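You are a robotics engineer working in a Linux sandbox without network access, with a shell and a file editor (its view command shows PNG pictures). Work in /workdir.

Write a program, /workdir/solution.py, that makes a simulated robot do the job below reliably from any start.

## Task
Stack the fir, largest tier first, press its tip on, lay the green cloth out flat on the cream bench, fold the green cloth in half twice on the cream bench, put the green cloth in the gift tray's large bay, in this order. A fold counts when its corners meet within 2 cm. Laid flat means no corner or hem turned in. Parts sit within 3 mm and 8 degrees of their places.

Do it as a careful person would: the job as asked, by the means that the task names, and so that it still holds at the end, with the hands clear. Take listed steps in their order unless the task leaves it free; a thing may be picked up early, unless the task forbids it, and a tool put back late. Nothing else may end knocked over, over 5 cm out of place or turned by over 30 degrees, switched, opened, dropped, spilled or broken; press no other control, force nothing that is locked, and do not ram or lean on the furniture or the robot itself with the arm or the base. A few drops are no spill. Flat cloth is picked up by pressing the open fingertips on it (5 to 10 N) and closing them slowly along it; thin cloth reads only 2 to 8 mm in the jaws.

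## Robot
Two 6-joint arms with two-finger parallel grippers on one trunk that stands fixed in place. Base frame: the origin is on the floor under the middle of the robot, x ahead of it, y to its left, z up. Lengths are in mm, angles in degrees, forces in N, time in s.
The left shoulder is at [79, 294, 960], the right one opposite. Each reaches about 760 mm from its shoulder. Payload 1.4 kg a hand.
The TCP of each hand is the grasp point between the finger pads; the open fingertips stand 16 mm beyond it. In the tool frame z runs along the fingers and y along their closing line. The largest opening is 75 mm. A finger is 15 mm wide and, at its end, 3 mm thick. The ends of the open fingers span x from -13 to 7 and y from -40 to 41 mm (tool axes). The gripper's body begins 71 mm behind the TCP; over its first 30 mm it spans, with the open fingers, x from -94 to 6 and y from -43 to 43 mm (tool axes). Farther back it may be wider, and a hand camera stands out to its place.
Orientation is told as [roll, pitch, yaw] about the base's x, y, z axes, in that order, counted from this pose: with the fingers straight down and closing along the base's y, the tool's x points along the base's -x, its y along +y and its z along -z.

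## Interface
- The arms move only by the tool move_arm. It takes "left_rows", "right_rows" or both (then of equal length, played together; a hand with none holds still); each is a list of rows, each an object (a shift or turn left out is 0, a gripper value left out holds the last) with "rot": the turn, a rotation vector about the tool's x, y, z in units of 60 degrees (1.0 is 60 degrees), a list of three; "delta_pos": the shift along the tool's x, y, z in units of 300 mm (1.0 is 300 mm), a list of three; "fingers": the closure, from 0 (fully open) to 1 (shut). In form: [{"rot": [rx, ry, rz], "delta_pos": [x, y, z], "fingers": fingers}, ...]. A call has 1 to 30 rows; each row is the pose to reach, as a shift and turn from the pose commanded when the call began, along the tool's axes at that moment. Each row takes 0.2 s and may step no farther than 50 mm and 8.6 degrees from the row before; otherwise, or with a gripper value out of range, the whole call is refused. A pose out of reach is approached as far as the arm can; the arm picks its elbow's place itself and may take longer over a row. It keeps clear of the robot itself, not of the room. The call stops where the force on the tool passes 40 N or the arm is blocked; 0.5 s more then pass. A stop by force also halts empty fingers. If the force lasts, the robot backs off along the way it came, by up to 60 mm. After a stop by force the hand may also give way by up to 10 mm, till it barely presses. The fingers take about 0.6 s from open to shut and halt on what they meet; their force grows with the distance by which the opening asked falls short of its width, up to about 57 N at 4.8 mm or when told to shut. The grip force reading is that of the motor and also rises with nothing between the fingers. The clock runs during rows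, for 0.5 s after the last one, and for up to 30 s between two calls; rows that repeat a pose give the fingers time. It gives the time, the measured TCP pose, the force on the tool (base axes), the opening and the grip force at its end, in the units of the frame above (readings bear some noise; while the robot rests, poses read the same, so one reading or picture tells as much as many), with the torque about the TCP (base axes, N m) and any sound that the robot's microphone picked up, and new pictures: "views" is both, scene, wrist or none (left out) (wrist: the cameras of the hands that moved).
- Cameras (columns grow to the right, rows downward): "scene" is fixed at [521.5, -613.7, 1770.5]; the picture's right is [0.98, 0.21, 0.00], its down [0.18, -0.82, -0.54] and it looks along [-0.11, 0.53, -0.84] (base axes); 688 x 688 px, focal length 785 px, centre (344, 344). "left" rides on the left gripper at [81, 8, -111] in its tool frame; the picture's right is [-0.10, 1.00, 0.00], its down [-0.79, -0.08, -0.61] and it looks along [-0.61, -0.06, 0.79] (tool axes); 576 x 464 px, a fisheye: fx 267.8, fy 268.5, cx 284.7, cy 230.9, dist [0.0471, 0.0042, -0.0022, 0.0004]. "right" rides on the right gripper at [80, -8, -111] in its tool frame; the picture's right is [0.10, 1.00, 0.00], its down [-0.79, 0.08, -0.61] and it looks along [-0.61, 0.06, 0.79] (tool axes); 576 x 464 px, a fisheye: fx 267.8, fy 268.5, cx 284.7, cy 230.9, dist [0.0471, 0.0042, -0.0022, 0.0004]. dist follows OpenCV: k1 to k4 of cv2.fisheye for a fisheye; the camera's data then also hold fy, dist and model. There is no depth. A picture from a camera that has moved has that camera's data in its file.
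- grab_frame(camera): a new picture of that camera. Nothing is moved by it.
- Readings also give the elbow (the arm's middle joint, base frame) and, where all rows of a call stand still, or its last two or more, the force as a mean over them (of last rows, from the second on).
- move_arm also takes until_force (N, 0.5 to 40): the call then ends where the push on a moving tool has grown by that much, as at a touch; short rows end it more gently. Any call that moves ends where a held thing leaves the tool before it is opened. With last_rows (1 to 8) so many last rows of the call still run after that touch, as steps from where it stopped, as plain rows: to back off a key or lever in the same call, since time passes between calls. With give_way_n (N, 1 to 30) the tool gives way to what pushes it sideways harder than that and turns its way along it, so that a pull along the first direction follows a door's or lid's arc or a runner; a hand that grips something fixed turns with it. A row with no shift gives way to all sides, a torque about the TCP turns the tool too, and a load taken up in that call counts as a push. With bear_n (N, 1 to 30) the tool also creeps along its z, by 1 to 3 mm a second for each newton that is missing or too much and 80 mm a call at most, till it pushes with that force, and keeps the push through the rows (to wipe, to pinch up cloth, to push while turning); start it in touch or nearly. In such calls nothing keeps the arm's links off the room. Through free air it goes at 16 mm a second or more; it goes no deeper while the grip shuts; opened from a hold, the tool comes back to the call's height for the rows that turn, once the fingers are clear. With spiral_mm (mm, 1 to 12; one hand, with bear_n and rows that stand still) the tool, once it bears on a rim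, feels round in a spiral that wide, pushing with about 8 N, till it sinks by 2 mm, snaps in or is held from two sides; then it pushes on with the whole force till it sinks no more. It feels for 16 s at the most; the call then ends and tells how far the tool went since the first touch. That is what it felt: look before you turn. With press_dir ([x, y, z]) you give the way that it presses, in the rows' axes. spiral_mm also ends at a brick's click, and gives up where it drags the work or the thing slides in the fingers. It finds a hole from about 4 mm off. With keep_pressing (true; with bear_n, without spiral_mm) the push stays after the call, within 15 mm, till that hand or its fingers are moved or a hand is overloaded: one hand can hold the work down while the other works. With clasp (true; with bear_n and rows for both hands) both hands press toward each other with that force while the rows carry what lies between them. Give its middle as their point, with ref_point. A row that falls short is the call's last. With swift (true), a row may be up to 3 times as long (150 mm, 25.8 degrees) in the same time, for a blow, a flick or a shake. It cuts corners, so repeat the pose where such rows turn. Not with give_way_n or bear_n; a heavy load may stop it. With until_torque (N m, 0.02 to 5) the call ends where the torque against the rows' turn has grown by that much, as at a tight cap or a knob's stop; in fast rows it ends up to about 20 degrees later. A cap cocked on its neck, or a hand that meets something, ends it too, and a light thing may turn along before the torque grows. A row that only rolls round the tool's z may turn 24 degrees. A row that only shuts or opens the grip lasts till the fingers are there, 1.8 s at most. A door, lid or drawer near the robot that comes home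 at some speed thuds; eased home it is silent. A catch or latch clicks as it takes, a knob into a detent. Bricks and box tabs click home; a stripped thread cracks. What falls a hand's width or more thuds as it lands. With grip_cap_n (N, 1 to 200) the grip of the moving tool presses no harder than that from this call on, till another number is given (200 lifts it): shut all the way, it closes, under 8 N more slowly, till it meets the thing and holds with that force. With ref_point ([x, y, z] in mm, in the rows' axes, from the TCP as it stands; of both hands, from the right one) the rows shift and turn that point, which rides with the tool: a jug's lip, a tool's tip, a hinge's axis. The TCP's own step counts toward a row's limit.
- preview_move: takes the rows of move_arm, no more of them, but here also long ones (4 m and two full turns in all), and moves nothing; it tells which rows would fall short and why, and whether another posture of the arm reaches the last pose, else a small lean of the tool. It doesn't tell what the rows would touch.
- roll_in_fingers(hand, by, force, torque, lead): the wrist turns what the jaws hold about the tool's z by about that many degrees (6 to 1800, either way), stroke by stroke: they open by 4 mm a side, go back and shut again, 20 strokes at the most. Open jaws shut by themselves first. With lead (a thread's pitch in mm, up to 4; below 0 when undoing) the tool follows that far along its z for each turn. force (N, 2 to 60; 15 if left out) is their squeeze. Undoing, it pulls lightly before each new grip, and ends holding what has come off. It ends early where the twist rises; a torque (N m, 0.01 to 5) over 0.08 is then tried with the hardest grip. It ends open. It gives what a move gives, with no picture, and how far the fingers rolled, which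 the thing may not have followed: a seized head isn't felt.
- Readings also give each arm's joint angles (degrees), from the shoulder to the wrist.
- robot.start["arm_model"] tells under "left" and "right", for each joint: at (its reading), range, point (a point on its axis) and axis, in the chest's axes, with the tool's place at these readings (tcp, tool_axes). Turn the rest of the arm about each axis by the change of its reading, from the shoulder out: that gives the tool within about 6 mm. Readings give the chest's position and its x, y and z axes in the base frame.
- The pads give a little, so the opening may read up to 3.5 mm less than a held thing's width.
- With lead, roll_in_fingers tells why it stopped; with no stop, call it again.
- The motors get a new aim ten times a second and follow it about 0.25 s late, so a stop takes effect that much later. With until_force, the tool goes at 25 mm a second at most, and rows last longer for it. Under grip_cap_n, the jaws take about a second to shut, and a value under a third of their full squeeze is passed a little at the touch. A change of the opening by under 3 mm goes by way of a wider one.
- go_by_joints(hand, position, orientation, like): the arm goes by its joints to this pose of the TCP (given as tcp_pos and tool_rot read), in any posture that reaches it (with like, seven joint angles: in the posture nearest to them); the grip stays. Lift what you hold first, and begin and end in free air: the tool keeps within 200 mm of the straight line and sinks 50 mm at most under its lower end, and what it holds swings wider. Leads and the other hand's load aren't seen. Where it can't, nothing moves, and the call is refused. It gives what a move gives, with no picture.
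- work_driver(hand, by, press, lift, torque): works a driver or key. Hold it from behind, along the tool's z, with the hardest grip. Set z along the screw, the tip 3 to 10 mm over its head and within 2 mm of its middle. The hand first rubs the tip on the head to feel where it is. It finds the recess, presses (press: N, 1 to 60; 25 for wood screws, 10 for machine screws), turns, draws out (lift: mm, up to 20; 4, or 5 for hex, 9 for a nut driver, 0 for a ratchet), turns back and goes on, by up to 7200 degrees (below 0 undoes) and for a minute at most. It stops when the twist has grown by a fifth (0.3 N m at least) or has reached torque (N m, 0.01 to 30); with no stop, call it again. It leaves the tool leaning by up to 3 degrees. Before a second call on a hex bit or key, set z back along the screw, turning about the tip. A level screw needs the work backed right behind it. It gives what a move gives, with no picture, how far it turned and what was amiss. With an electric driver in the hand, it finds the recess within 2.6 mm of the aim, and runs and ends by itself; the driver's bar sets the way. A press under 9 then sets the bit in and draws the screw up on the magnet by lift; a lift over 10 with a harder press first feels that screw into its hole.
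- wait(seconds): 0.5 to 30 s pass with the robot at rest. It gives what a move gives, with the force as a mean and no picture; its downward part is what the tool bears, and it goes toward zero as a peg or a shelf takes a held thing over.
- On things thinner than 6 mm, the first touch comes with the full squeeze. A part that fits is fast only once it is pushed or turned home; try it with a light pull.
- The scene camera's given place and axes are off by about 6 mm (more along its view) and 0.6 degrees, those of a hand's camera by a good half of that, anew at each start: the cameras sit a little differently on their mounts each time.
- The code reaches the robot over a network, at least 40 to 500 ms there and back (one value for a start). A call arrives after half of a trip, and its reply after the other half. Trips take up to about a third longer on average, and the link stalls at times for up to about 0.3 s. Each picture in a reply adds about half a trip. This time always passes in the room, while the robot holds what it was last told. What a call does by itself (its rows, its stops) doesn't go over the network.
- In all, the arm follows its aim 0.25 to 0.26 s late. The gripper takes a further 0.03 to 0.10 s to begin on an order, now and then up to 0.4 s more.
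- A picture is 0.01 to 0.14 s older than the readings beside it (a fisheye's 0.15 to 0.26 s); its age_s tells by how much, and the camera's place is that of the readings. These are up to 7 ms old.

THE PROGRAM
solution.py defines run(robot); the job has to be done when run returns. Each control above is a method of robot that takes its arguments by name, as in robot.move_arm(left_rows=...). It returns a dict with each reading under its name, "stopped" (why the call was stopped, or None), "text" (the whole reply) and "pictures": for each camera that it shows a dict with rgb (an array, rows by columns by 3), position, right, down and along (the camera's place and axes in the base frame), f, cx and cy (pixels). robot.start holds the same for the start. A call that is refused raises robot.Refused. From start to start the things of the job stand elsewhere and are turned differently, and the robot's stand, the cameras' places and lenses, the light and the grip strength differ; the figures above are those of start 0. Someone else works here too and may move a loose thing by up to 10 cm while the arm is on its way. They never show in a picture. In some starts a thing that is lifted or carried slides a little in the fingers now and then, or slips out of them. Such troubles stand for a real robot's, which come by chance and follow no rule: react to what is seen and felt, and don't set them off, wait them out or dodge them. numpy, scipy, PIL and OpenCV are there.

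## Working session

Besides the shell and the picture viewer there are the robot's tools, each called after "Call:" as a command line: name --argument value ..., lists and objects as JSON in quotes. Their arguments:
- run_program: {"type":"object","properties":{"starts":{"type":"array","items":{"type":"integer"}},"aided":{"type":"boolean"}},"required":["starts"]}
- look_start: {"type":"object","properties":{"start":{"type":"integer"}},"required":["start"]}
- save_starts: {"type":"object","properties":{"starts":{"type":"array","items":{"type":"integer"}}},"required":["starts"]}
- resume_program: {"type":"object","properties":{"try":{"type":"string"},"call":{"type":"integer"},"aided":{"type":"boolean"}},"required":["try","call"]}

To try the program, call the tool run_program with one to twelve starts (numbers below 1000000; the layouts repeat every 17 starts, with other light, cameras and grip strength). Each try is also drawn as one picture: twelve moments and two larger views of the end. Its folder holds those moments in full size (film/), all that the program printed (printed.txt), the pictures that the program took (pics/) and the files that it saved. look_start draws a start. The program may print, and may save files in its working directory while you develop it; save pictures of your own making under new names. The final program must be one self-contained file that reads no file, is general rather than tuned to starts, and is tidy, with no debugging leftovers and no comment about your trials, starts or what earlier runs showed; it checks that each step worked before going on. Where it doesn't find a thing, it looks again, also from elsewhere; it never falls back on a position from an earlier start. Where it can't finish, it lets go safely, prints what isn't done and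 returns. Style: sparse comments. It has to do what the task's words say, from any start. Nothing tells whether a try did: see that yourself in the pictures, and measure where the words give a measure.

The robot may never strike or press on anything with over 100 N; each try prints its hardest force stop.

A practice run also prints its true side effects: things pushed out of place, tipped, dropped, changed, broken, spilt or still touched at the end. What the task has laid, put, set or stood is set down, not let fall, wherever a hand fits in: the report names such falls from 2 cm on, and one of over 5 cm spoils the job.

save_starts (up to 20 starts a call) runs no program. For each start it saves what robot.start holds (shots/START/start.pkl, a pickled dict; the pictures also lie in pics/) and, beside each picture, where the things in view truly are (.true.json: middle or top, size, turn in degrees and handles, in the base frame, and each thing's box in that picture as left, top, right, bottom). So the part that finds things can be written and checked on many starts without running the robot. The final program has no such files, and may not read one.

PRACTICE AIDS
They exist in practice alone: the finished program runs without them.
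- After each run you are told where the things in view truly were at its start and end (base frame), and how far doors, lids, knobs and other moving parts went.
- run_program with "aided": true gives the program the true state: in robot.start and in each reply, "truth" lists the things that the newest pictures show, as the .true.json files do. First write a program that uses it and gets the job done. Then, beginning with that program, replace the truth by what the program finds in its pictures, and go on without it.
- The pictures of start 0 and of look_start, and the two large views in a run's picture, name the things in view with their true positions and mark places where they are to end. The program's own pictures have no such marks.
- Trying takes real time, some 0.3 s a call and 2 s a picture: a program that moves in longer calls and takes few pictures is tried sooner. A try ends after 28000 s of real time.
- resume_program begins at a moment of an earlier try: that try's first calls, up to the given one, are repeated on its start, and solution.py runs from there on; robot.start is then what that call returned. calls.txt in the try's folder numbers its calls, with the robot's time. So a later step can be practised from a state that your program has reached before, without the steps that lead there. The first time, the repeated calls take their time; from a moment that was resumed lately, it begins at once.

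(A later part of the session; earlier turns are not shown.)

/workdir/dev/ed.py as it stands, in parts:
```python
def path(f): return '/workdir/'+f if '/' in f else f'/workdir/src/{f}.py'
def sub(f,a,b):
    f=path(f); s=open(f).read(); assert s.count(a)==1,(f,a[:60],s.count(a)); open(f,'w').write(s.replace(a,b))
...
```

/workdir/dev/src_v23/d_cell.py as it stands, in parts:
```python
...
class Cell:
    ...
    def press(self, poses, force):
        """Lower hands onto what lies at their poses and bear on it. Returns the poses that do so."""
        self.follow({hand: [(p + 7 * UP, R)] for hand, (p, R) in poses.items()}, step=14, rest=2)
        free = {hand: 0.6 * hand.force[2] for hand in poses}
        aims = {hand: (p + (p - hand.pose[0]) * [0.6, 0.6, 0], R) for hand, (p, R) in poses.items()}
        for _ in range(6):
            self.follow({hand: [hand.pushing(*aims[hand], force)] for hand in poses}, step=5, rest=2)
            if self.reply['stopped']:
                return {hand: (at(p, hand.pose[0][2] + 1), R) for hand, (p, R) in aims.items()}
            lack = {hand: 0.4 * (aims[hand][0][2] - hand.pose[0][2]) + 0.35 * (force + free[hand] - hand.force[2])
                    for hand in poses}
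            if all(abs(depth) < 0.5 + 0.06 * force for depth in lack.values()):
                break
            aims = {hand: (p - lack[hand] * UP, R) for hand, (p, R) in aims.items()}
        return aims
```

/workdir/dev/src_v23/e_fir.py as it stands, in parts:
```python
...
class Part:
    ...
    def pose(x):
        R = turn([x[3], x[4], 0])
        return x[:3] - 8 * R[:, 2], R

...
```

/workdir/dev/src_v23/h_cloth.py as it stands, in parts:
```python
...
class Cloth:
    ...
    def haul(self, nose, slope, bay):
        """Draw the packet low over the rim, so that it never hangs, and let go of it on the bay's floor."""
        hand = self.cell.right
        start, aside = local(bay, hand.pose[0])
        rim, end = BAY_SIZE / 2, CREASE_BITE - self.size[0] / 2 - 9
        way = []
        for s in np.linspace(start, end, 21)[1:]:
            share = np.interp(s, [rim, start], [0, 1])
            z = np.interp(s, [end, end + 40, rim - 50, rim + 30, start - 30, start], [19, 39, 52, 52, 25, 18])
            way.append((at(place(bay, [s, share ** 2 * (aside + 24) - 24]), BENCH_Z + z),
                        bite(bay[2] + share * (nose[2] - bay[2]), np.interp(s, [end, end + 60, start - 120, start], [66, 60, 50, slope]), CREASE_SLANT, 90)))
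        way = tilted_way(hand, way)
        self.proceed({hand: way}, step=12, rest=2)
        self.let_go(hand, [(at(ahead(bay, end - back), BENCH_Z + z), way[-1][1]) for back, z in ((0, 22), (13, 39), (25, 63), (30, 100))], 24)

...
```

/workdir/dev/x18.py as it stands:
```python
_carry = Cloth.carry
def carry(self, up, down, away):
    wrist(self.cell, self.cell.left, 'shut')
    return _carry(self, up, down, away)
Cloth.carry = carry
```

```bash
cd /workdir; python3 - <<'EOF'
import sys; sys.path.insert(0,'dev')
from ed import *
sub('d_cell','''        free = {hand: 0.6 * hand.force[2] for hand in poses}
''','''        free = {hand: 0.6 * hand.force[2] + np.clip(hand.pose[0][2] - p[2] - 8, 0, 5) for hand, (p, _) in poses.items()}
''')
sub('h_cloth','''[19, 39, 52, 52, 25, 18])''','''[23, 41, 52, 52, 25, 18])''')
sub('h_cloth','''((0, 22), (13, 39), (25, 63), (30, 100))''','''((0, 24), (13, 40), (25, 63), (30, 100))''')
EOF
cat src/e_fir.py
```

```text
# ----------------------------------------------------------------- the fir

class Part:
    """A turned piece, as rings of (radius, height)."""

    def __init__(self, name, *rings):
        self.name, self.radius, self.height = name, rings[0][0], rings[-1][1]
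        circle = heading(np.arange(0, 360, 5))
        self.points = np.vstack([at(radius * circle, z) for radius, z in rings])

    def outline(self, view, base, R=np.eye(3), swell=0.0):
        scale = 1 + swell / self.radius
        pixels = view.project(base + (self.points * [scale, scale, 1]) @ R.T)
        normals = heading(np.arange(0, 360, 10))
        return pixels[(pixels @ normals.T).argmax(0)], normals


TIERS = [Part(name + ' tier', (radius, 0.0), (radius, 6.7), (radius - 9, 17.0)) for name, radius in
         (('largest', 29.0), ('large', 25.7), ('middle', 22.5), ('small', 19.2), ('smallest', 16.0))]
TIP = Part('tip', (13.0, 0.0), (13.0, 10.0), (1.0, 31.0))
FOOT = Part('foot', (42.0, 0.0), (42.0, 14.0))
POST_RADIUS = 4.0
POST_TOP_Z = TRAY_FLOOR_Z + 128
FIRST_SEAT_Z = TRAY_FLOOR_Z + 35
FIR_ENVELOPE = ((30, FIRST_SEAT_Z + 30), (23, FIRST_SEAT_Z + 62), (16, FIRST_SEAT_Z + 118))


def fit_part(view, part, centre, spread=3.0):
    """Where a part stands on the bench, how much wider it looks than it is, and how well it fits."""
    def draw(x):
        return part.outline(view, at(centre + x[:2], BENCH_Z), swell=x[2])

    x, _, matched = fit_edges(view.red, view.blind, draw, np.diag([spread ** 2, spread ** 2, 4.0]), 12, noise=0.5)
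    return centre + x[:2], x[2], matched.mean()


def green_spots(view):
    """Middle and radius of each small round green thing, taken to stand on the bench."""
    spots, green = [], cv2.GaussianBlur(view.green, (0, 0), 1.0)
    # The higher levels part neighbours that touch in the picture; the cloth's squares are too pale for them.
    for level, core in ((0.06, 0.17), (0.14, 0.35), (0.3, 0.37)):
        for contour in cv2.findContours(np.uint8(green > level), cv2.RETR_EXTERNAL, cv2.CHAIN_APPROX_NONE)[0]:
            if len(contour) < 16 or cv2.contourArea(contour) < 30:
                continue
            points = view.cast(contour[:, 0], BENCH_Z + 4)
            away = unit(points.mean(0) - view.t[:2])
            depth, across = points @ away, points @ perp(away)
            radius = np.ptp(across) / 2
            centre = (depth.min() + radius) * away + (across.min() + radius) * perp(away)
            if not 9 < radius < 38 or np.ptp(depth) > 130 or any(norm(centre - spot) < 15 for spot, _ in spots):
                continue
            fits = [(part, *fit_part(view, part, centre)) for part in TIERS + [TIP] if -9.1 < part.radius - radius < 5]
            part, centre, swell, quality = max(fits, key=lambda fit: fit[3] - 0.1 * abs(fit[2]))
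            inside = cv2.fillPoly(np.zeros(green.shape, np.uint8), [contour], 1) > 0
            if quality > 0.6 and np.percentile(green[inside], 85) > core and view.blind[inside].mean() < 0.3:
                spots.append((centre, part.radius + swell + 0.4))
    return spots


def find_foot(view, tray):
    """The middle of the dark red disc in the tray, or None."""
    cells = place(tray, grid(-TRAY_SIZE / 2, TRAY_SIZE / 2, 2.0))
    redness = np.float32(view.sample(view.green, at(cells, TRAY_FLOOR_Z + FOOT.height)))
    redness = np.float32(redness < np.median(redness) - 0.07)
    disc = np.float32(cv2.getStructuringElement(cv2.MORPH_ELLIPSE, (41, 41)))
    cover = cv2.filter2D(redness, -1, disc / disc.sum(), borderType=cv2.BORDER_CONSTANT)
    if cover.max() < 0.3:
        return None
    centre = cells[np.unravel_index(cover.argmax(), cover.shape)]
    x = fit_edges(view.grey, view.blind, lambda x: FOOT.outline(view, at(centre + x, TRAY_FLOOR_Z)), 9 * np.eye(2), 20)[0]
    return centre + x


def find_post_top(view, guess):
    """The middle of the post's pale end in a hand's view, or None."""
    cells = guess + grid([-16, -16], [16, 16], 0.5)
    plan = np.log(np.maximum(view.sample(view.red, at(cells, POST_TOP_Z)), 0) + 30)
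    circle = heading(np.arange(0, 360, 15))
    index = grid([0, 0], plan.shape, 1)[..., None, ::-1]
    drop = pick(plan, index + circle * 2 * (POST_RADIUS - 1.2)) - pick(plan, index + circle * 2 * (POST_RADIUS + 1.2))
    score = np.clip(drop, -0.3, 0.3).mean(-1)
    centre = cells[np.unravel_index(score.argmax(), score.shape)]

    def draw(x):
        rim = at(centre + x[:2] + (POST_RADIUS + x[2]) * circle, POST_TOP_Z)
        return view.project(rim), view.normals(rim, -circle)

    x, _, matched = fit_edges(view.red, view.blind, draw, np.diag([0.5, 0.5, 0.04]), 15, noise=0.5)
    say('   post top', centre + x[:2], 'from', guess, round(score.max(), 2), matched.mean(), round(x[2], 2))  #dev
    return centre + x[:2] if score.max() > 0.15 and matched.mean() > 0.7 else None


def stray_blobs(view, known):
    """Small green patches beside some known (part, base): their rough place, and their outline's pixels with a mark where it is cut."""
    covered = np.zeros(view.blind.shape, np.uint8)
    for part, base in known:
        cv2.fillConvexPoly(covered, np.int32(np.rint(part.outline(view, base, swell=2.0)[0])), 1)
    covered = (cv2.dilate(covered, np.ones((5, 5))) > 0) | view.blind
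    cut = cv2.dilate(np.uint8(covered), np.ones((5, 5))) > 0
    green = cv2.GaussianBlur(view.green, (0, 0), 1.0)
    peak = cv2.dilate(green, np.ones((9, 9)))
    mask = cv2.morphologyEx(np.uint8((green > np.clip(0.45 * peak, 0.07, 0.16)) & ~covered), cv2.MORPH_OPEN, np.ones((3, 3)))
    blobs = []
    for contour in cv2.findContours(mask, cv2.RETR_EXTERNAL, cv2.CHAIN_APPROX_NONE)[0]:
        points = view.cast(contour[:, 0], BENCH_Z + 18)
        if 200 < area(points) < 6000 and pick(peak, contour[:, 0]).max() > 0.17:
            blobs.append((centroid(points), contour[:, 0], pick(cut, contour[:, 0])))
    return blobs


def fit_fallen(part, sightings):
    """Base and axis of a part that may lie any way up, from its blobs in several views."""
    normals = heading(np.arange(0, 360, 10))
    extremes = [(pixels @ normals.T).argmax(0) for _, _, pixels, _ in sightings]

    def pose(x):
        R = turn([x[3], x[4], 0])
        return x[:3] - 8 * R[:, 2], R

    def misfit(x):
        return np.concatenate([(dot(part.outline(view, *pose(x))[0] - pixels[k], normals) + x[5])[~cut[k]]
                               for (view, _, pixels, cut), k in zip(sightings, extremes)] + [2 * x[5:]])

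    def cost(fit):
        """Outlines hardly tell a tier's top from its bottom; the place of the hole does."""
        base, R = pose(fit.x)
        holes = [view.sample(view.rgb[..., 1] - view.rgb[..., 0], [base + part.height * R[:, 2] * ((view.t - base) @ R[:, 2] > 0)])
                 for view, *_ in sightings]
        return (fit.cost + 5) * (1 if part is TIP else np.mean(np.maximum(holes, 0)) + 10)

    guess = at(np.mean([spot for _, spot, _, _ in sightings], 0), BENCH_Z + 18)
    fits = [least_squares(misfit, [*guess, *tilt * heading(azimuth), 0], loss='cauchy', x_scale=[1, 1, 1, 4, 4, 1], ftol=1e-3)
            for tilt in (20, 100, 165) for azimuth in range(0, 360, 60)]
    say('   fallen', len(sightings), [(round(f.cost), round(cost(f)), round(norm(f.x[3:5]))) for f in sorted(fits, key=cost)[:16:3]])  #dev
    # Its shaded underside makes a part seem to lie higher than it does.
    return pose(min(fits, key=cost).x - [0, 0, 2, 0, 0, 0])


class Fir:
    """Stacks the tiers on the post and presses the tip on."""

    # Leaning back, the gripper's body passes beside the post and the camera looks down it.
    THREADING_LEANS = (-21, -17, -25)
    FETCHING_LEANS = (0, 15, 28, 36, 42, 46, 49)
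    SIGHT_OFFSET = 1.3  # a held part lies this much nearer to the camera's side than its outline shows

    def __init__(self, cell):
        self.cell = cell
        self.loose = TIERS + [TIP]
        self.last_seen = {}

    def build(self):
        cell = self.cell
        self.survey(cell.camera)
        seat = FIRST_SEAT_Z
        for part in TIERS + [TIP]:
            for attempt in range(16):
                felt = self.mount(part, seat)
                if felt and self.seen_seated(seat):
                    break
                for hand in cell.hands:
                    if hand.load:
                        hand.load = 0.0
                        self.rescue(part, hand.pose[0][:2])
                if attempt % 3 == 2 and part in cell.parts:
                    self.nudge(part)
                self.survey()
                if attempt % 5 == 3 or part not in cell.parts:
                    self.rescue(part, cell.parts.pop(part, cell.post))
                if part not in cell.parts and (felt or self.seen_seated(seat)):
                    break
            else:
                raise Failed(f'the {part.name} is not on the fir')
            self.loose.remove(part)
            seat += part.height
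        if 'snap' not in cell.heard:
            raise Failed('the tip did not snap onto the post')

    def survey(self, view=None):
        """Find the foot and the loose parts; a hand looks for what the scene camera misses."""
        cell = self.cell
        view = view or cell.overlook(cell.bench_points())
        self.last_seen, cell.parts = self.last_seen | cell.parts, {}
        cell.note_tray(view)
        self.note_foot(view)
        self.note_parts(view)
        cell.warm_up(cell.right)
        for hand, x, y, lean in ((cell.right, 400, -80, 22), (cell.right, 300, -200, 0), (cell.right, 420, -330, 25),
                                 (cell.left, 380, 60, 15), (cell.left, 380, 280, 15)):
            if all(part in cell.parts for part in self.loose) and cell.post is not None:
                break
            cell.warm_up(hand)
            cell.make_way(cell.other(hand))
            p = np.array([x, cell.bench[1] + y, 940.0])
            cell.travel(hand, p, attitude(bearing(p - SHOULDER[hand.side]), lean), 75, views='wrist')
            view = cell.glance(hand)
            self.note_foot(view)
            self.note_parts(view)
        say('survey', cell.post, {p.name: c for p, c in cell.parts.items()})  #dev
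        if cell.post is None:
            raise Failed("the fir's foot was not found")

    def note_foot(self, view):
        if self.cell.post is None:
            self.cell.post = find_foot(view, self.cell.tray)

    def note_parts(self, view, near=None):
        """Tell the loose parts in a view by their size and by where they were. Returns those seen."""
        cell = self.cell
        spots = [(centre, radius) for centre, radius in green_spots(view) if cell.on_bench(centre, -10)
                 and (near is None or norm(centre - near) < 130) and not self.behind_post(view, centre)]
        say('   spots', [(np.round(c, 1).tolist(), round(float(r), 1)) for c, r in spots])  #dev
        if not spots:
            return []
        before = self.last_seen | cell.parts
        misfit = np.array([[abs(part.radius - radius) / (3 if norm(before.get(part, 0) - centre) < 20 else 1)
                            for centre, radius in spots] for part in self.loose])
        seen = {self.loose[i]: spots[j][0] for i, j in zip(*linear_sum_assignment(np.minimum(misfit, 3) ** 2))
                if misfit[i, j] < (2.5 if near is None else 1.2)}
        cell.parts = {part: centre for part, centre in cell.parts.items()
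                      if all(norm(centre - other) > 25 for other in seen.values())} | seen
        return list(seen)

    def behind_post(self, view, centre):
        if self.cell.post is None:
            return False
        stack = np.array([[*self.cell.post, FIRST_SEAT_Z + 17 * k, 8] for k in range(7 - len(self.loose))])
        return screened(view.t, at(centre, BENCH_Z + 8), stack)

    @staticmethod
    def hold_pose(centre, z, R):
        """The pose at which the fingertips' lowest corner is level with a part's base, on its diameter."""
        return at(centre, z) - lowest_corner(R) * [0.3, 0.3, 1], R

    def best_attitude(self, hand, part, centre, leans, heights, prefer=None):
        """The merit and rotation of the roomiest way to hold a part at some heights over a place."""
        cell, best = self.cell, (-np.inf, None)
        radial = bearing(centre - SHOULDER[hand.side][:2])
        for rank, lean in enumerate(leans):
            for twist in range(-110, 111, 10):
                R = attitude(radial + twist, lean)
                poses = [self.hold_pose(centre, z, R) for z in heights]
                spare = min(slack(hand.side, *pose) for pose in poses)
                if spare < -8:
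                    continue
                room = min(cell.clearance(hand, *pose, self.opening(part), centre, alone=True) for pose in poses)
                merit = min(room, 16) + 0.4 * min(spare, 12) - 1.5 * rank - 0.03 * abs(twist - (prefer or 0))
                if room > 3 and merit > best[0] and all(hand.reaches(*pose) for pose in poses):
                    best = merit, R
        return best

    @staticmethod
    def opening(part):
        return min(75.0, 2 * part.radius + 20)

    def mount(self, part, seat):
        cell, hand = self.cell, self.cell.right
        if part not in cell.parts:
            return False
        heights = (BENCH_Z, BENCH_Z + 45, BENCH_Z + 80)
        R = self.best_attitude(hand, part, cell.parts[part], self.THREADING_LEANS, heights, 50)[1]
        if R is None:
            if not self.fetch(part):
                return False
            R = self.best_attitude(hand, part, cell.parts[part], self.THREADING_LEANS, heights, 50)[1]
        held = R is not None and self.pick_up(hand, part, R)
        return held and self.thread(hand, part, held, seat)

    def fetch(self, part):
        """Bring a part that lies awkwardly to a free place where the right hand can take it."""
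        cell = self.cell
        heights = (BENCH_Z, BENCH_Z + 45)
        ways = [(*self.best_attitude(hand, part, cell.parts[part], self.FETCHING_LEANS + self.THREADING_LEANS, heights), hand)
                for hand in cell.hands]
        _, R, hand = max(ways, key=lambda way: way[0] + 3 * (way[2] is cell.right))
        if R is None:
            self.nudge(part)
            return False
        cell.warm_up(hand)
        spot, there = self.free_place(hand, part, np.degrees(np.arcsin(-R[2, 0])), cell.parts[part])
        say('fetch', part.name, hand.side, spot)  #dev
        return self.pick_up(hand, part, R) and self.put_down(hand, part, spot, there)

    def nudges(self, hand, part):
        """Ways for a shut hand to push a part along the bench, as (merit, hand, poses)."""
        cell, centre = self.cell, self.cell.parts[part]
        others = np.array([[*other, each.radius] for each, other in cell.parts.items() if each is not part] + [[*cell.post, 0]])
        radial = bearing(centre - SHOULDER[hand.side][:2])
        for veer in range(-175, 180, 10):
            way, aim = heading(radial + veer), centre + 4 * heading(radial)
            goal = centre + 35 * way
            room = min(tray_gap(np.array([[*goal, BENCH_Z, 0]]), cell.tray), *norm(others[:, :2] - goal) - others[:, 2]) - part.radius
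< truncated lines 293-341 >
...l = self.cell
        cell.travel(hand, *self.hold_pose(spot, BENCH_Z + 42, R), step=30)
        kept = self.holds(hand, part)
        if kept:
            cell.press({hand: self.hold_pose(spot, BENCH_Z, R)}, 2.0)
            cell.grip(hand, self.opening(part))
            cell.glide(hand, *self.hold_pose(spot, BENCH_Z + 45, R), step=20)
            cell.parts[part], hand.load = spot, 0.0
        return kept

    def pick_up(self, hand, part, R):
        """Take a part by its rim. Returns its base and axes in the hand's frame, or None."""
        cell = self.cell
        cell.make_way(cell.other(hand))
        centre = cell.parts[part]
        say('pick', part.name, hand.side, centre, Rotation.from_matrix(R @ DOWN).as_euler('xyz', degrees=True))  #dev
        for limit in (30, 12):
            planned = centre
            cell.travel(hand, *self.hold_pose(planned, BENCH_Z + 45 + max(0, -70 * R[2, 0]), R), 75, views='wrist')
            if part not in self.note_parts(cell.glance(hand), planned) or norm(cell.parts[part] - planned) > limit:
                return None
            centre = cell.parts[part]
            if norm(centre - planned) < 12:
                break
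        if (cell.clearance(hand, *self.hold_pose(centre, BENCH_Z, R), self.opening(part), centre) < 0
                or min(slack(hand.side, *hand.as_read(*self.hold_pose(centre, BENCH_Z + z, R))) for z in (0, 36)) < -1):
            return None
        del cell.parts[part]
        cell.glide(hand, *self.hold_pose(centre, BENCH_Z + 36, R), self.opening(part))
        cell.press({hand: self.hold_pose(centre, BENCH_Z, R)}, 2.0)
        cell.drive({hand: [(*hand.aim, gap) for gap in (2 * part.radius + 3, 0, 0)]})
        p, grasp = hand.pose
        if self.holds(hand, part):
            cell.glide(hand, *self.hold_pose(centre, BENCH_Z + 45, R), step=15)
        if not self.holds(hand, part):
            cell.grip(hand, self.opening(part))
            cell.glide(hand, *self.hold_pose(centre, BENCH_Z + 45, R), step=20)
            return None
        hand.load = part.radius
        return (at(centre, BENCH_Z) - at(p, self.hold_pose(centre, BENCH_Z, R)[0][2])) @ grasp * [1, 0, 1], grasp.T

    def see_held(self, view, part, held):
        """The held part's base in the hand's frame as the hand's view shows it, or None."""
        (p, R), (base, axes) = view.hand, held

        def draw(x):
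            return part.outline(view, p + R @ base + at(x, 0.0), R @ axes, x[2])

        x, _, matched = fit_edges(view.red, view.blind, draw, np.diag([6.0, 6.0, 0.3]), 12, noise=0.5)
        say('   held', base, x, round(matched.mean(), 2))  #dev
        return base + at(x[:2] + self.SIGHT_OFFSET * unit(R[:2, 0]), 0.0) @ R if matched.mean() > 0.5 else None

    def sight(self, hand, part, held, R):
        """Look at the post's end and the held part in one picture. Returns the part's base, or None."""
        cell = self.cell
        for aside in (48, 60, 40):
            spot = cell.post - aside * unit(R[:2, 0])
            cell.travel(hand, at(spot, POST_TOP_Z + 14) - R @ held[0], R, step=30, views='wrist')
            if not self.holds(hand, part):
                return None
            view = cell.glance(hand)
            base, top = self.see_held(view, part, held), find_post_top(view, cell.post)
            stash(cell, 'sight', view, post=cell.post, top=top, held=held, base=base, part=part.name)  #dev
            if top is None:
                foot = find_foot(view, cell.tray)
                cell.post = cell.post if foot is None else foot
            else:
                cell.post = top
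                if base is not None:
                    return base
        return None

    def thread(self, hand, part, held, seat):
        """Slide a held part down the post and let go of it on its seat."""
        cell = self.cell
        lean = np.degrees(np.arcsin(-held[1][0, 2]))
        R = self.best_attitude(hand, part, cell.post, [lean], (seat, POST_TOP_Z + 15), 50)[1]
        if R is None:
            raise Failed('the post is out of reach')
        R = turn(np.degrees(np.cross(R @ held[1][:, 2], UP))) @ R

        def over(z):
            return at(cell.post, z) - R @ base, R

        def height():
            p, now = hand.pose
            return (p + now @ base)[2]

        for attempt in range(5):
            base = self.sight(hand, part, held, R)
            if base is None:
                break
            cell.follow({hand: [over(POST_TOP_Z + 12), over(POST_TOP_Z + 6)]}, step=14, rest=2, views='wrist')
            cell.glance(hand)
            nudge = 1.5 * heading(120 * attempt) * (attempt > 1)
            for _ in range(5):
                off = cell.post + nudge - (hand.pose[0] + hand.pose[1] @ base)[:2]
                say('   off', off)  #dev
                if norm(off) < 0.6:
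                    break
                cell.drive({hand: [(hand.aim[0] + at(0.8 * off, 0.0), hand.aim[1], 0)]})
            drop = height() - POST_TOP_Z + 6
            cell.drive({hand: [(hand.aim[0] - k * drop * UP, hand.aim[1], 0) for k in (0.25, 0.5, 0.75, 1, 1, 1)]})
            if self.press_home(hand, over(seat), height) if part is TIP else self.slide_down(hand, part, over, height, seat):
                cell.glide(hand, *over(height()))
                cell.grip(hand, self.opening(part))
                hand.load = 0.0
                cell.glide(hand, *over(POST_TOP_Z + 35), step=25)
                return True
            cell.glide(hand, *over(POST_TOP_Z + 14), step=10)
        if self.holds(hand, part):
            self.put_down(hand, part, *self.free_place(hand, part, lean, cell.post))
        return False

    def slide_down(self, hand, part, over, height, seat):
        """Lower a tier to its seat. A hand that lags on the first steps has met the post's end."""
        for z in (POST_TOP_Z - 11, POST_TOP_Z - 17, seat - 1.5, seat - 6):
            self.cell.glide(hand, *over(z), step=10, rest=2)
            if not self.holds(hand, part) or z > seat and height() > z + 2.8:
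                say('NOTE miss')  #dev
                return False
            if height() < seat + 4:
                break
        return height() < seat + 8

    def press_home(self, hand, pose, height):
        """Push the tip down till it snaps. Once it is low on the post it is never lifted, as the fir would come along."""
        cell, (p, R) = self.cell, pose
        for force in range(5, 41, 5):
            snapped = 'snap' in cell.heard
            cell.glide(hand, *hand.pushing(p, R, force), step=3, rest=2)
            if snapped or force >= 10 and height() > POST_TOP_Z - 4.5 and 'snap' not in cell.heard:
                break
            p = p + (pose[0] - hand.pose[0]) * [0.7, 0.7, 0]
        return 'snap' in cell.heard or height() < POST_TOP_Z - 8

    def seen_seated(self, seat):
        """Whether the scene camera sees the post covered just over a seat."""
        cell = self.cell
        across = perp(unit(cell.post - cell.camera.t[:2]))
        points = at(along(cell.post - 6 * across, cell.post + 6 * across, 1), seat + 3)
        view = cell.overlook(points)
        say('   seated', view.sample(view.green, points).min())  #dev
        return view.sample(view.green, points).min() > 0.06

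    def blobs(self, view):
        """What a view shows beside the stacked parts and those known to stand on the bench."""
        cell = self.cell
        known = [(part, at(centre, BENCH_Z)) for part, centre in cell.parts.items()]
        known += [(part, at(cell.post, FIRST_SEAT_Z + 17 * k)) for k, part in enumerate(TIERS + [TIP]) if part not in self.loose[1:]]
        return [blob for blob in stray_blobs(view, known) if cell.on_bench(blob[0], -10)]

    def rescue(self, part, spot):
        """Look for a part that may have fallen near a spot, and see that it stands upright and free on the bench."""
        cell = self.cell
        say('rescue', part.name, spot)  #dev
        for _ in range(6):
            pose = self.locate(part, spot)
            if pose is None:
                return
            spot, tilt = pose[0][:2], angle_between(pose[1][:, 2], UP)
            say('LOCATED', pose[0] + pose[1][:, 2] * part.height / 2, round(tilt), true_part(cell, part))  #dev
            if tilt < 15 and pose[0][2] < BENCH_Z + 6 and (np.abs(local(cell.tray, spot)) - TRAY_SIZE / 2).max() > part.radius + 8:
                cell.parts[part] = spot
                return
            spot = self.set_upright(part, *pose)
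            cell.note_tray(cell.overlook(cell.bench_points()))

    def locate(self, part, spot):
        """Look at a part from above and from several sides. Returns its base and rotation, or None."""
        cell, sightings = self.cell, []

        def note(view, reach):
            near = [blob for blob in self.blobs(view) if norm(blob[0] - spot) < reach]
            sightings.extend((view, *blob) for blob in sorted(near, key=lambda blob: norm(blob[0] - spot))[:1])
            stash(cell, 'fallen', view, spot=spot, pixels=near and sightings[-1][2:], part=part.name, post=cell.post, parts={p.name: c for p, c in cell.parts.items()}, true=true_part(cell, part))  #dev

        note(cell.peer(spot), 250)
        if not sightings:
            note(cell.overlook(cell.bench_points()), np.inf)
            if not sightings:
                return None
            spot = sightings.pop()[1]
            note(cell.peer(spot), 55)
        spot = sightings[0][1] if sightings else spot
        hand = cell.left if spot[1] > 120 else cell.right
        cell.make_way(cell.other(hand))
        radial = bearing(spot - SHOULDER[hand.side][:2])
        for side in (-90, -30, 30, 90):
            for yaw, (short, z) in itertools.product(radial + side + np.array([0, -20, 20]), ((115, 835), (60, 860), (150, 900))):
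                p, R = at(spot - short * heading(yaw), float(z)), attitude(yaw, 8)
                if slack(hand.side, *hand.roughly(p, R)) > 4 and cell.clearance(hand, p, R, 75) > 20:
                    cell.travel(hand, p, R, 75, views='wrist')
                    note(cell.glance(hand), 55)
                    break
        return fit_fallen(part, sightings) if len(sightings) > 1 else None

    def fallen_grips(self, hand, part, base, axes):
        """Ways to take a fallen part across its rim or its faces, as (merit, hand, position, rotation, width)."""
        cell, axis = self.cell, axes[:, 2]
        floor = TRAY_FLOOR_Z if (np.abs(local(cell.tray, base)) < TRAY_SIZE / 2).all() else BENCH_Z
        spans = [(across, base + 4 * axis, 2 * part.radius, (6, 2)) for across in at(heading(np.arange(0, 360, 15)), 0.0) @ axes.T]
        if part is not TIP:
            spans += [(across, base + part.height / 2 * axis, part.height, (3, 15 - part.radius)) for across in (axis, -axis)]
        for across, middle, width, depths in (span for span in spans if abs(span[0][2]) < 0.8):
            down = unit(across * across[2] - UP)
            for lean, depth in itertools.product(range(-32, 53, 7), depths):
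                R = np.column_stack([np.cross(across, down), across, down]) @ turn([0, -lean, 0])
                p = middle + depth * R[:, 2]
                spare = slack(hand.side, *hand.roughly(p + np.outer([0, 50], UP), np.array([R, R]))).min()
                if spare < 3:
                    continue
                balls, room = hand_balls(p, R, width + 8), cell.clearance(hand, p, R, width + 8, alone=True)
                sunk = -min(lowest(balls) - floor, pillar_gap(balls, cell.post, FOOT.radius, TRAY_FLOOR_Z + FOOT.height), 0)
                askew = max(angle_between(axis, -R[:, 2]) - 32 + 10 * unit(axis @ R[:, :2])[0], 0)
                if room > -3 and sunk < 3:
                    yield min(room, 8) - 2 * sunk + 2 * (depth == depths[0]) + 0.2 * min(spare, 15) - 0.2 * askew, hand, p, R, width

    def righting_pose(self, hand, spot, points, axis, gap):
        """The pose that sets a body on a spot with its axis as nearly up as may be; both are given in the hand's frame."""
        body = hand_balls(np.zeros(3), np.eye(3), gap)
        tips = norm(body[:, [0, 2]]) < 25
        for tilt in np.linspace(min(angle_between(axis, -UP), 65), 0, 27):
            R = DOWN @ turn(tilt * unit(np.cross(UP, axis)))
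            heights, bottom = body[:, :3] @ R[2] - body[:, 3], (points @ R[2]).min()
            p = at(spot, BENCH_Z - min(bottom, heights[tips].min()))
            turns = [turn(yaw * UP) @ R for yaw in range(0, 360, 15) if heights[~tips].min() > bottom + 3]
            merits = [min(self.cell.clearance(hand, p, R, gap), *(slack(hand.side, *hand.roughly(p + z * UP, R)) for z in (0, 50)))
                      for R in turns]
            if max(merits, default=0) > 5:
                return p, turns[np.argmax(merits)]
        raise Failed('a fallen part cannot be set down')

    def set_upright(self, part, base, axes):
        """Take a fallen part and set it down on a free place, turned toward upright. Returns where it is."""
        cell = self.cell
        grips = [grip for hand in cell.hands for grip in self.fallen_grips(hand, part, base, axes)]
        if not grips:
            raise Failed(f'the fallen {part.name} is out of reach')
        _, hand, p, R, width = max(grips, key=lambda grip: grip[0] + 2 * (grip[1] is cell.right))
        say('   grip', hand.side, round(_, 1), p, Rotation.from_matrix(R @ DOWN).as_euler('xyz', degrees=True), width)  #dev
        cell.warm_up(hand)
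        cell.make_way(cell.other(hand))
        above = p + 50 * UP + 15 * at(unit(base[:2] - cell.post), 0.0), R
        cell.travel(hand, *above, width + 10, views='wrist')
        cell.glance(hand)
        cell.follow({hand: [(p - 12 * R[:, 2] + 12 * UP, R), (p, R)]}, step=8, rest=2)
        cell.glide(hand, 2 * p - hand.pose[0], R, rest=1)
        cell.drive({hand: [(*hand.aim, gap) for gap in (width, 0, 0)]})
        cell.glide(hand, *above, step=8, rest=1)
        if hand.width < 8:
            return base[:2]
        hand.load, axis, gap = part.radius, axes[:, 2] @ R, hand.width + 14
        spot = self.free_place(hand, part, 0, base[:2])[0]
        p, R = self.righting_pose(hand, spot, (base - p + part.points @ axes.T) @ R, axis, gap)
        say('   righting', round(angle_between(R @ axis, UP)), hand.width)  #dev
        cell.travel(hand, p + 40 * UP, R, step=30)
        aim = cell.press({hand: (p, R)}, 2.0)[hand][0]
        if angle_between(R @ axis, UP) > 50:
            # Held lightly and dragged on its edge, it tips over in the fingers.
            cell.grip(hand, 0, grip_cap_n=3)
            cell.glide(hand, *hand.pushing(aim - 0.7 * part.radius * at(unit(R[:2] @ axis), 0.1), R, 3), step=3, rest=1)
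        cell.grip(hand, gap, grip_cap_n=200)
        hand.load = 0.0
        cell.follow({hand: [(p - 20 * R[:, 2] + 5 * UP, R), (p + 50 * UP, R)]}, step=12)
        return spot
```

```bash
cd /workdir; dev/build.sh dev/xlib.py dev/x18.py; cp -r src dev/src_v24; cat dev/room_slab.txt
```

```text
2427 solution.py
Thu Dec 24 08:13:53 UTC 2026
```

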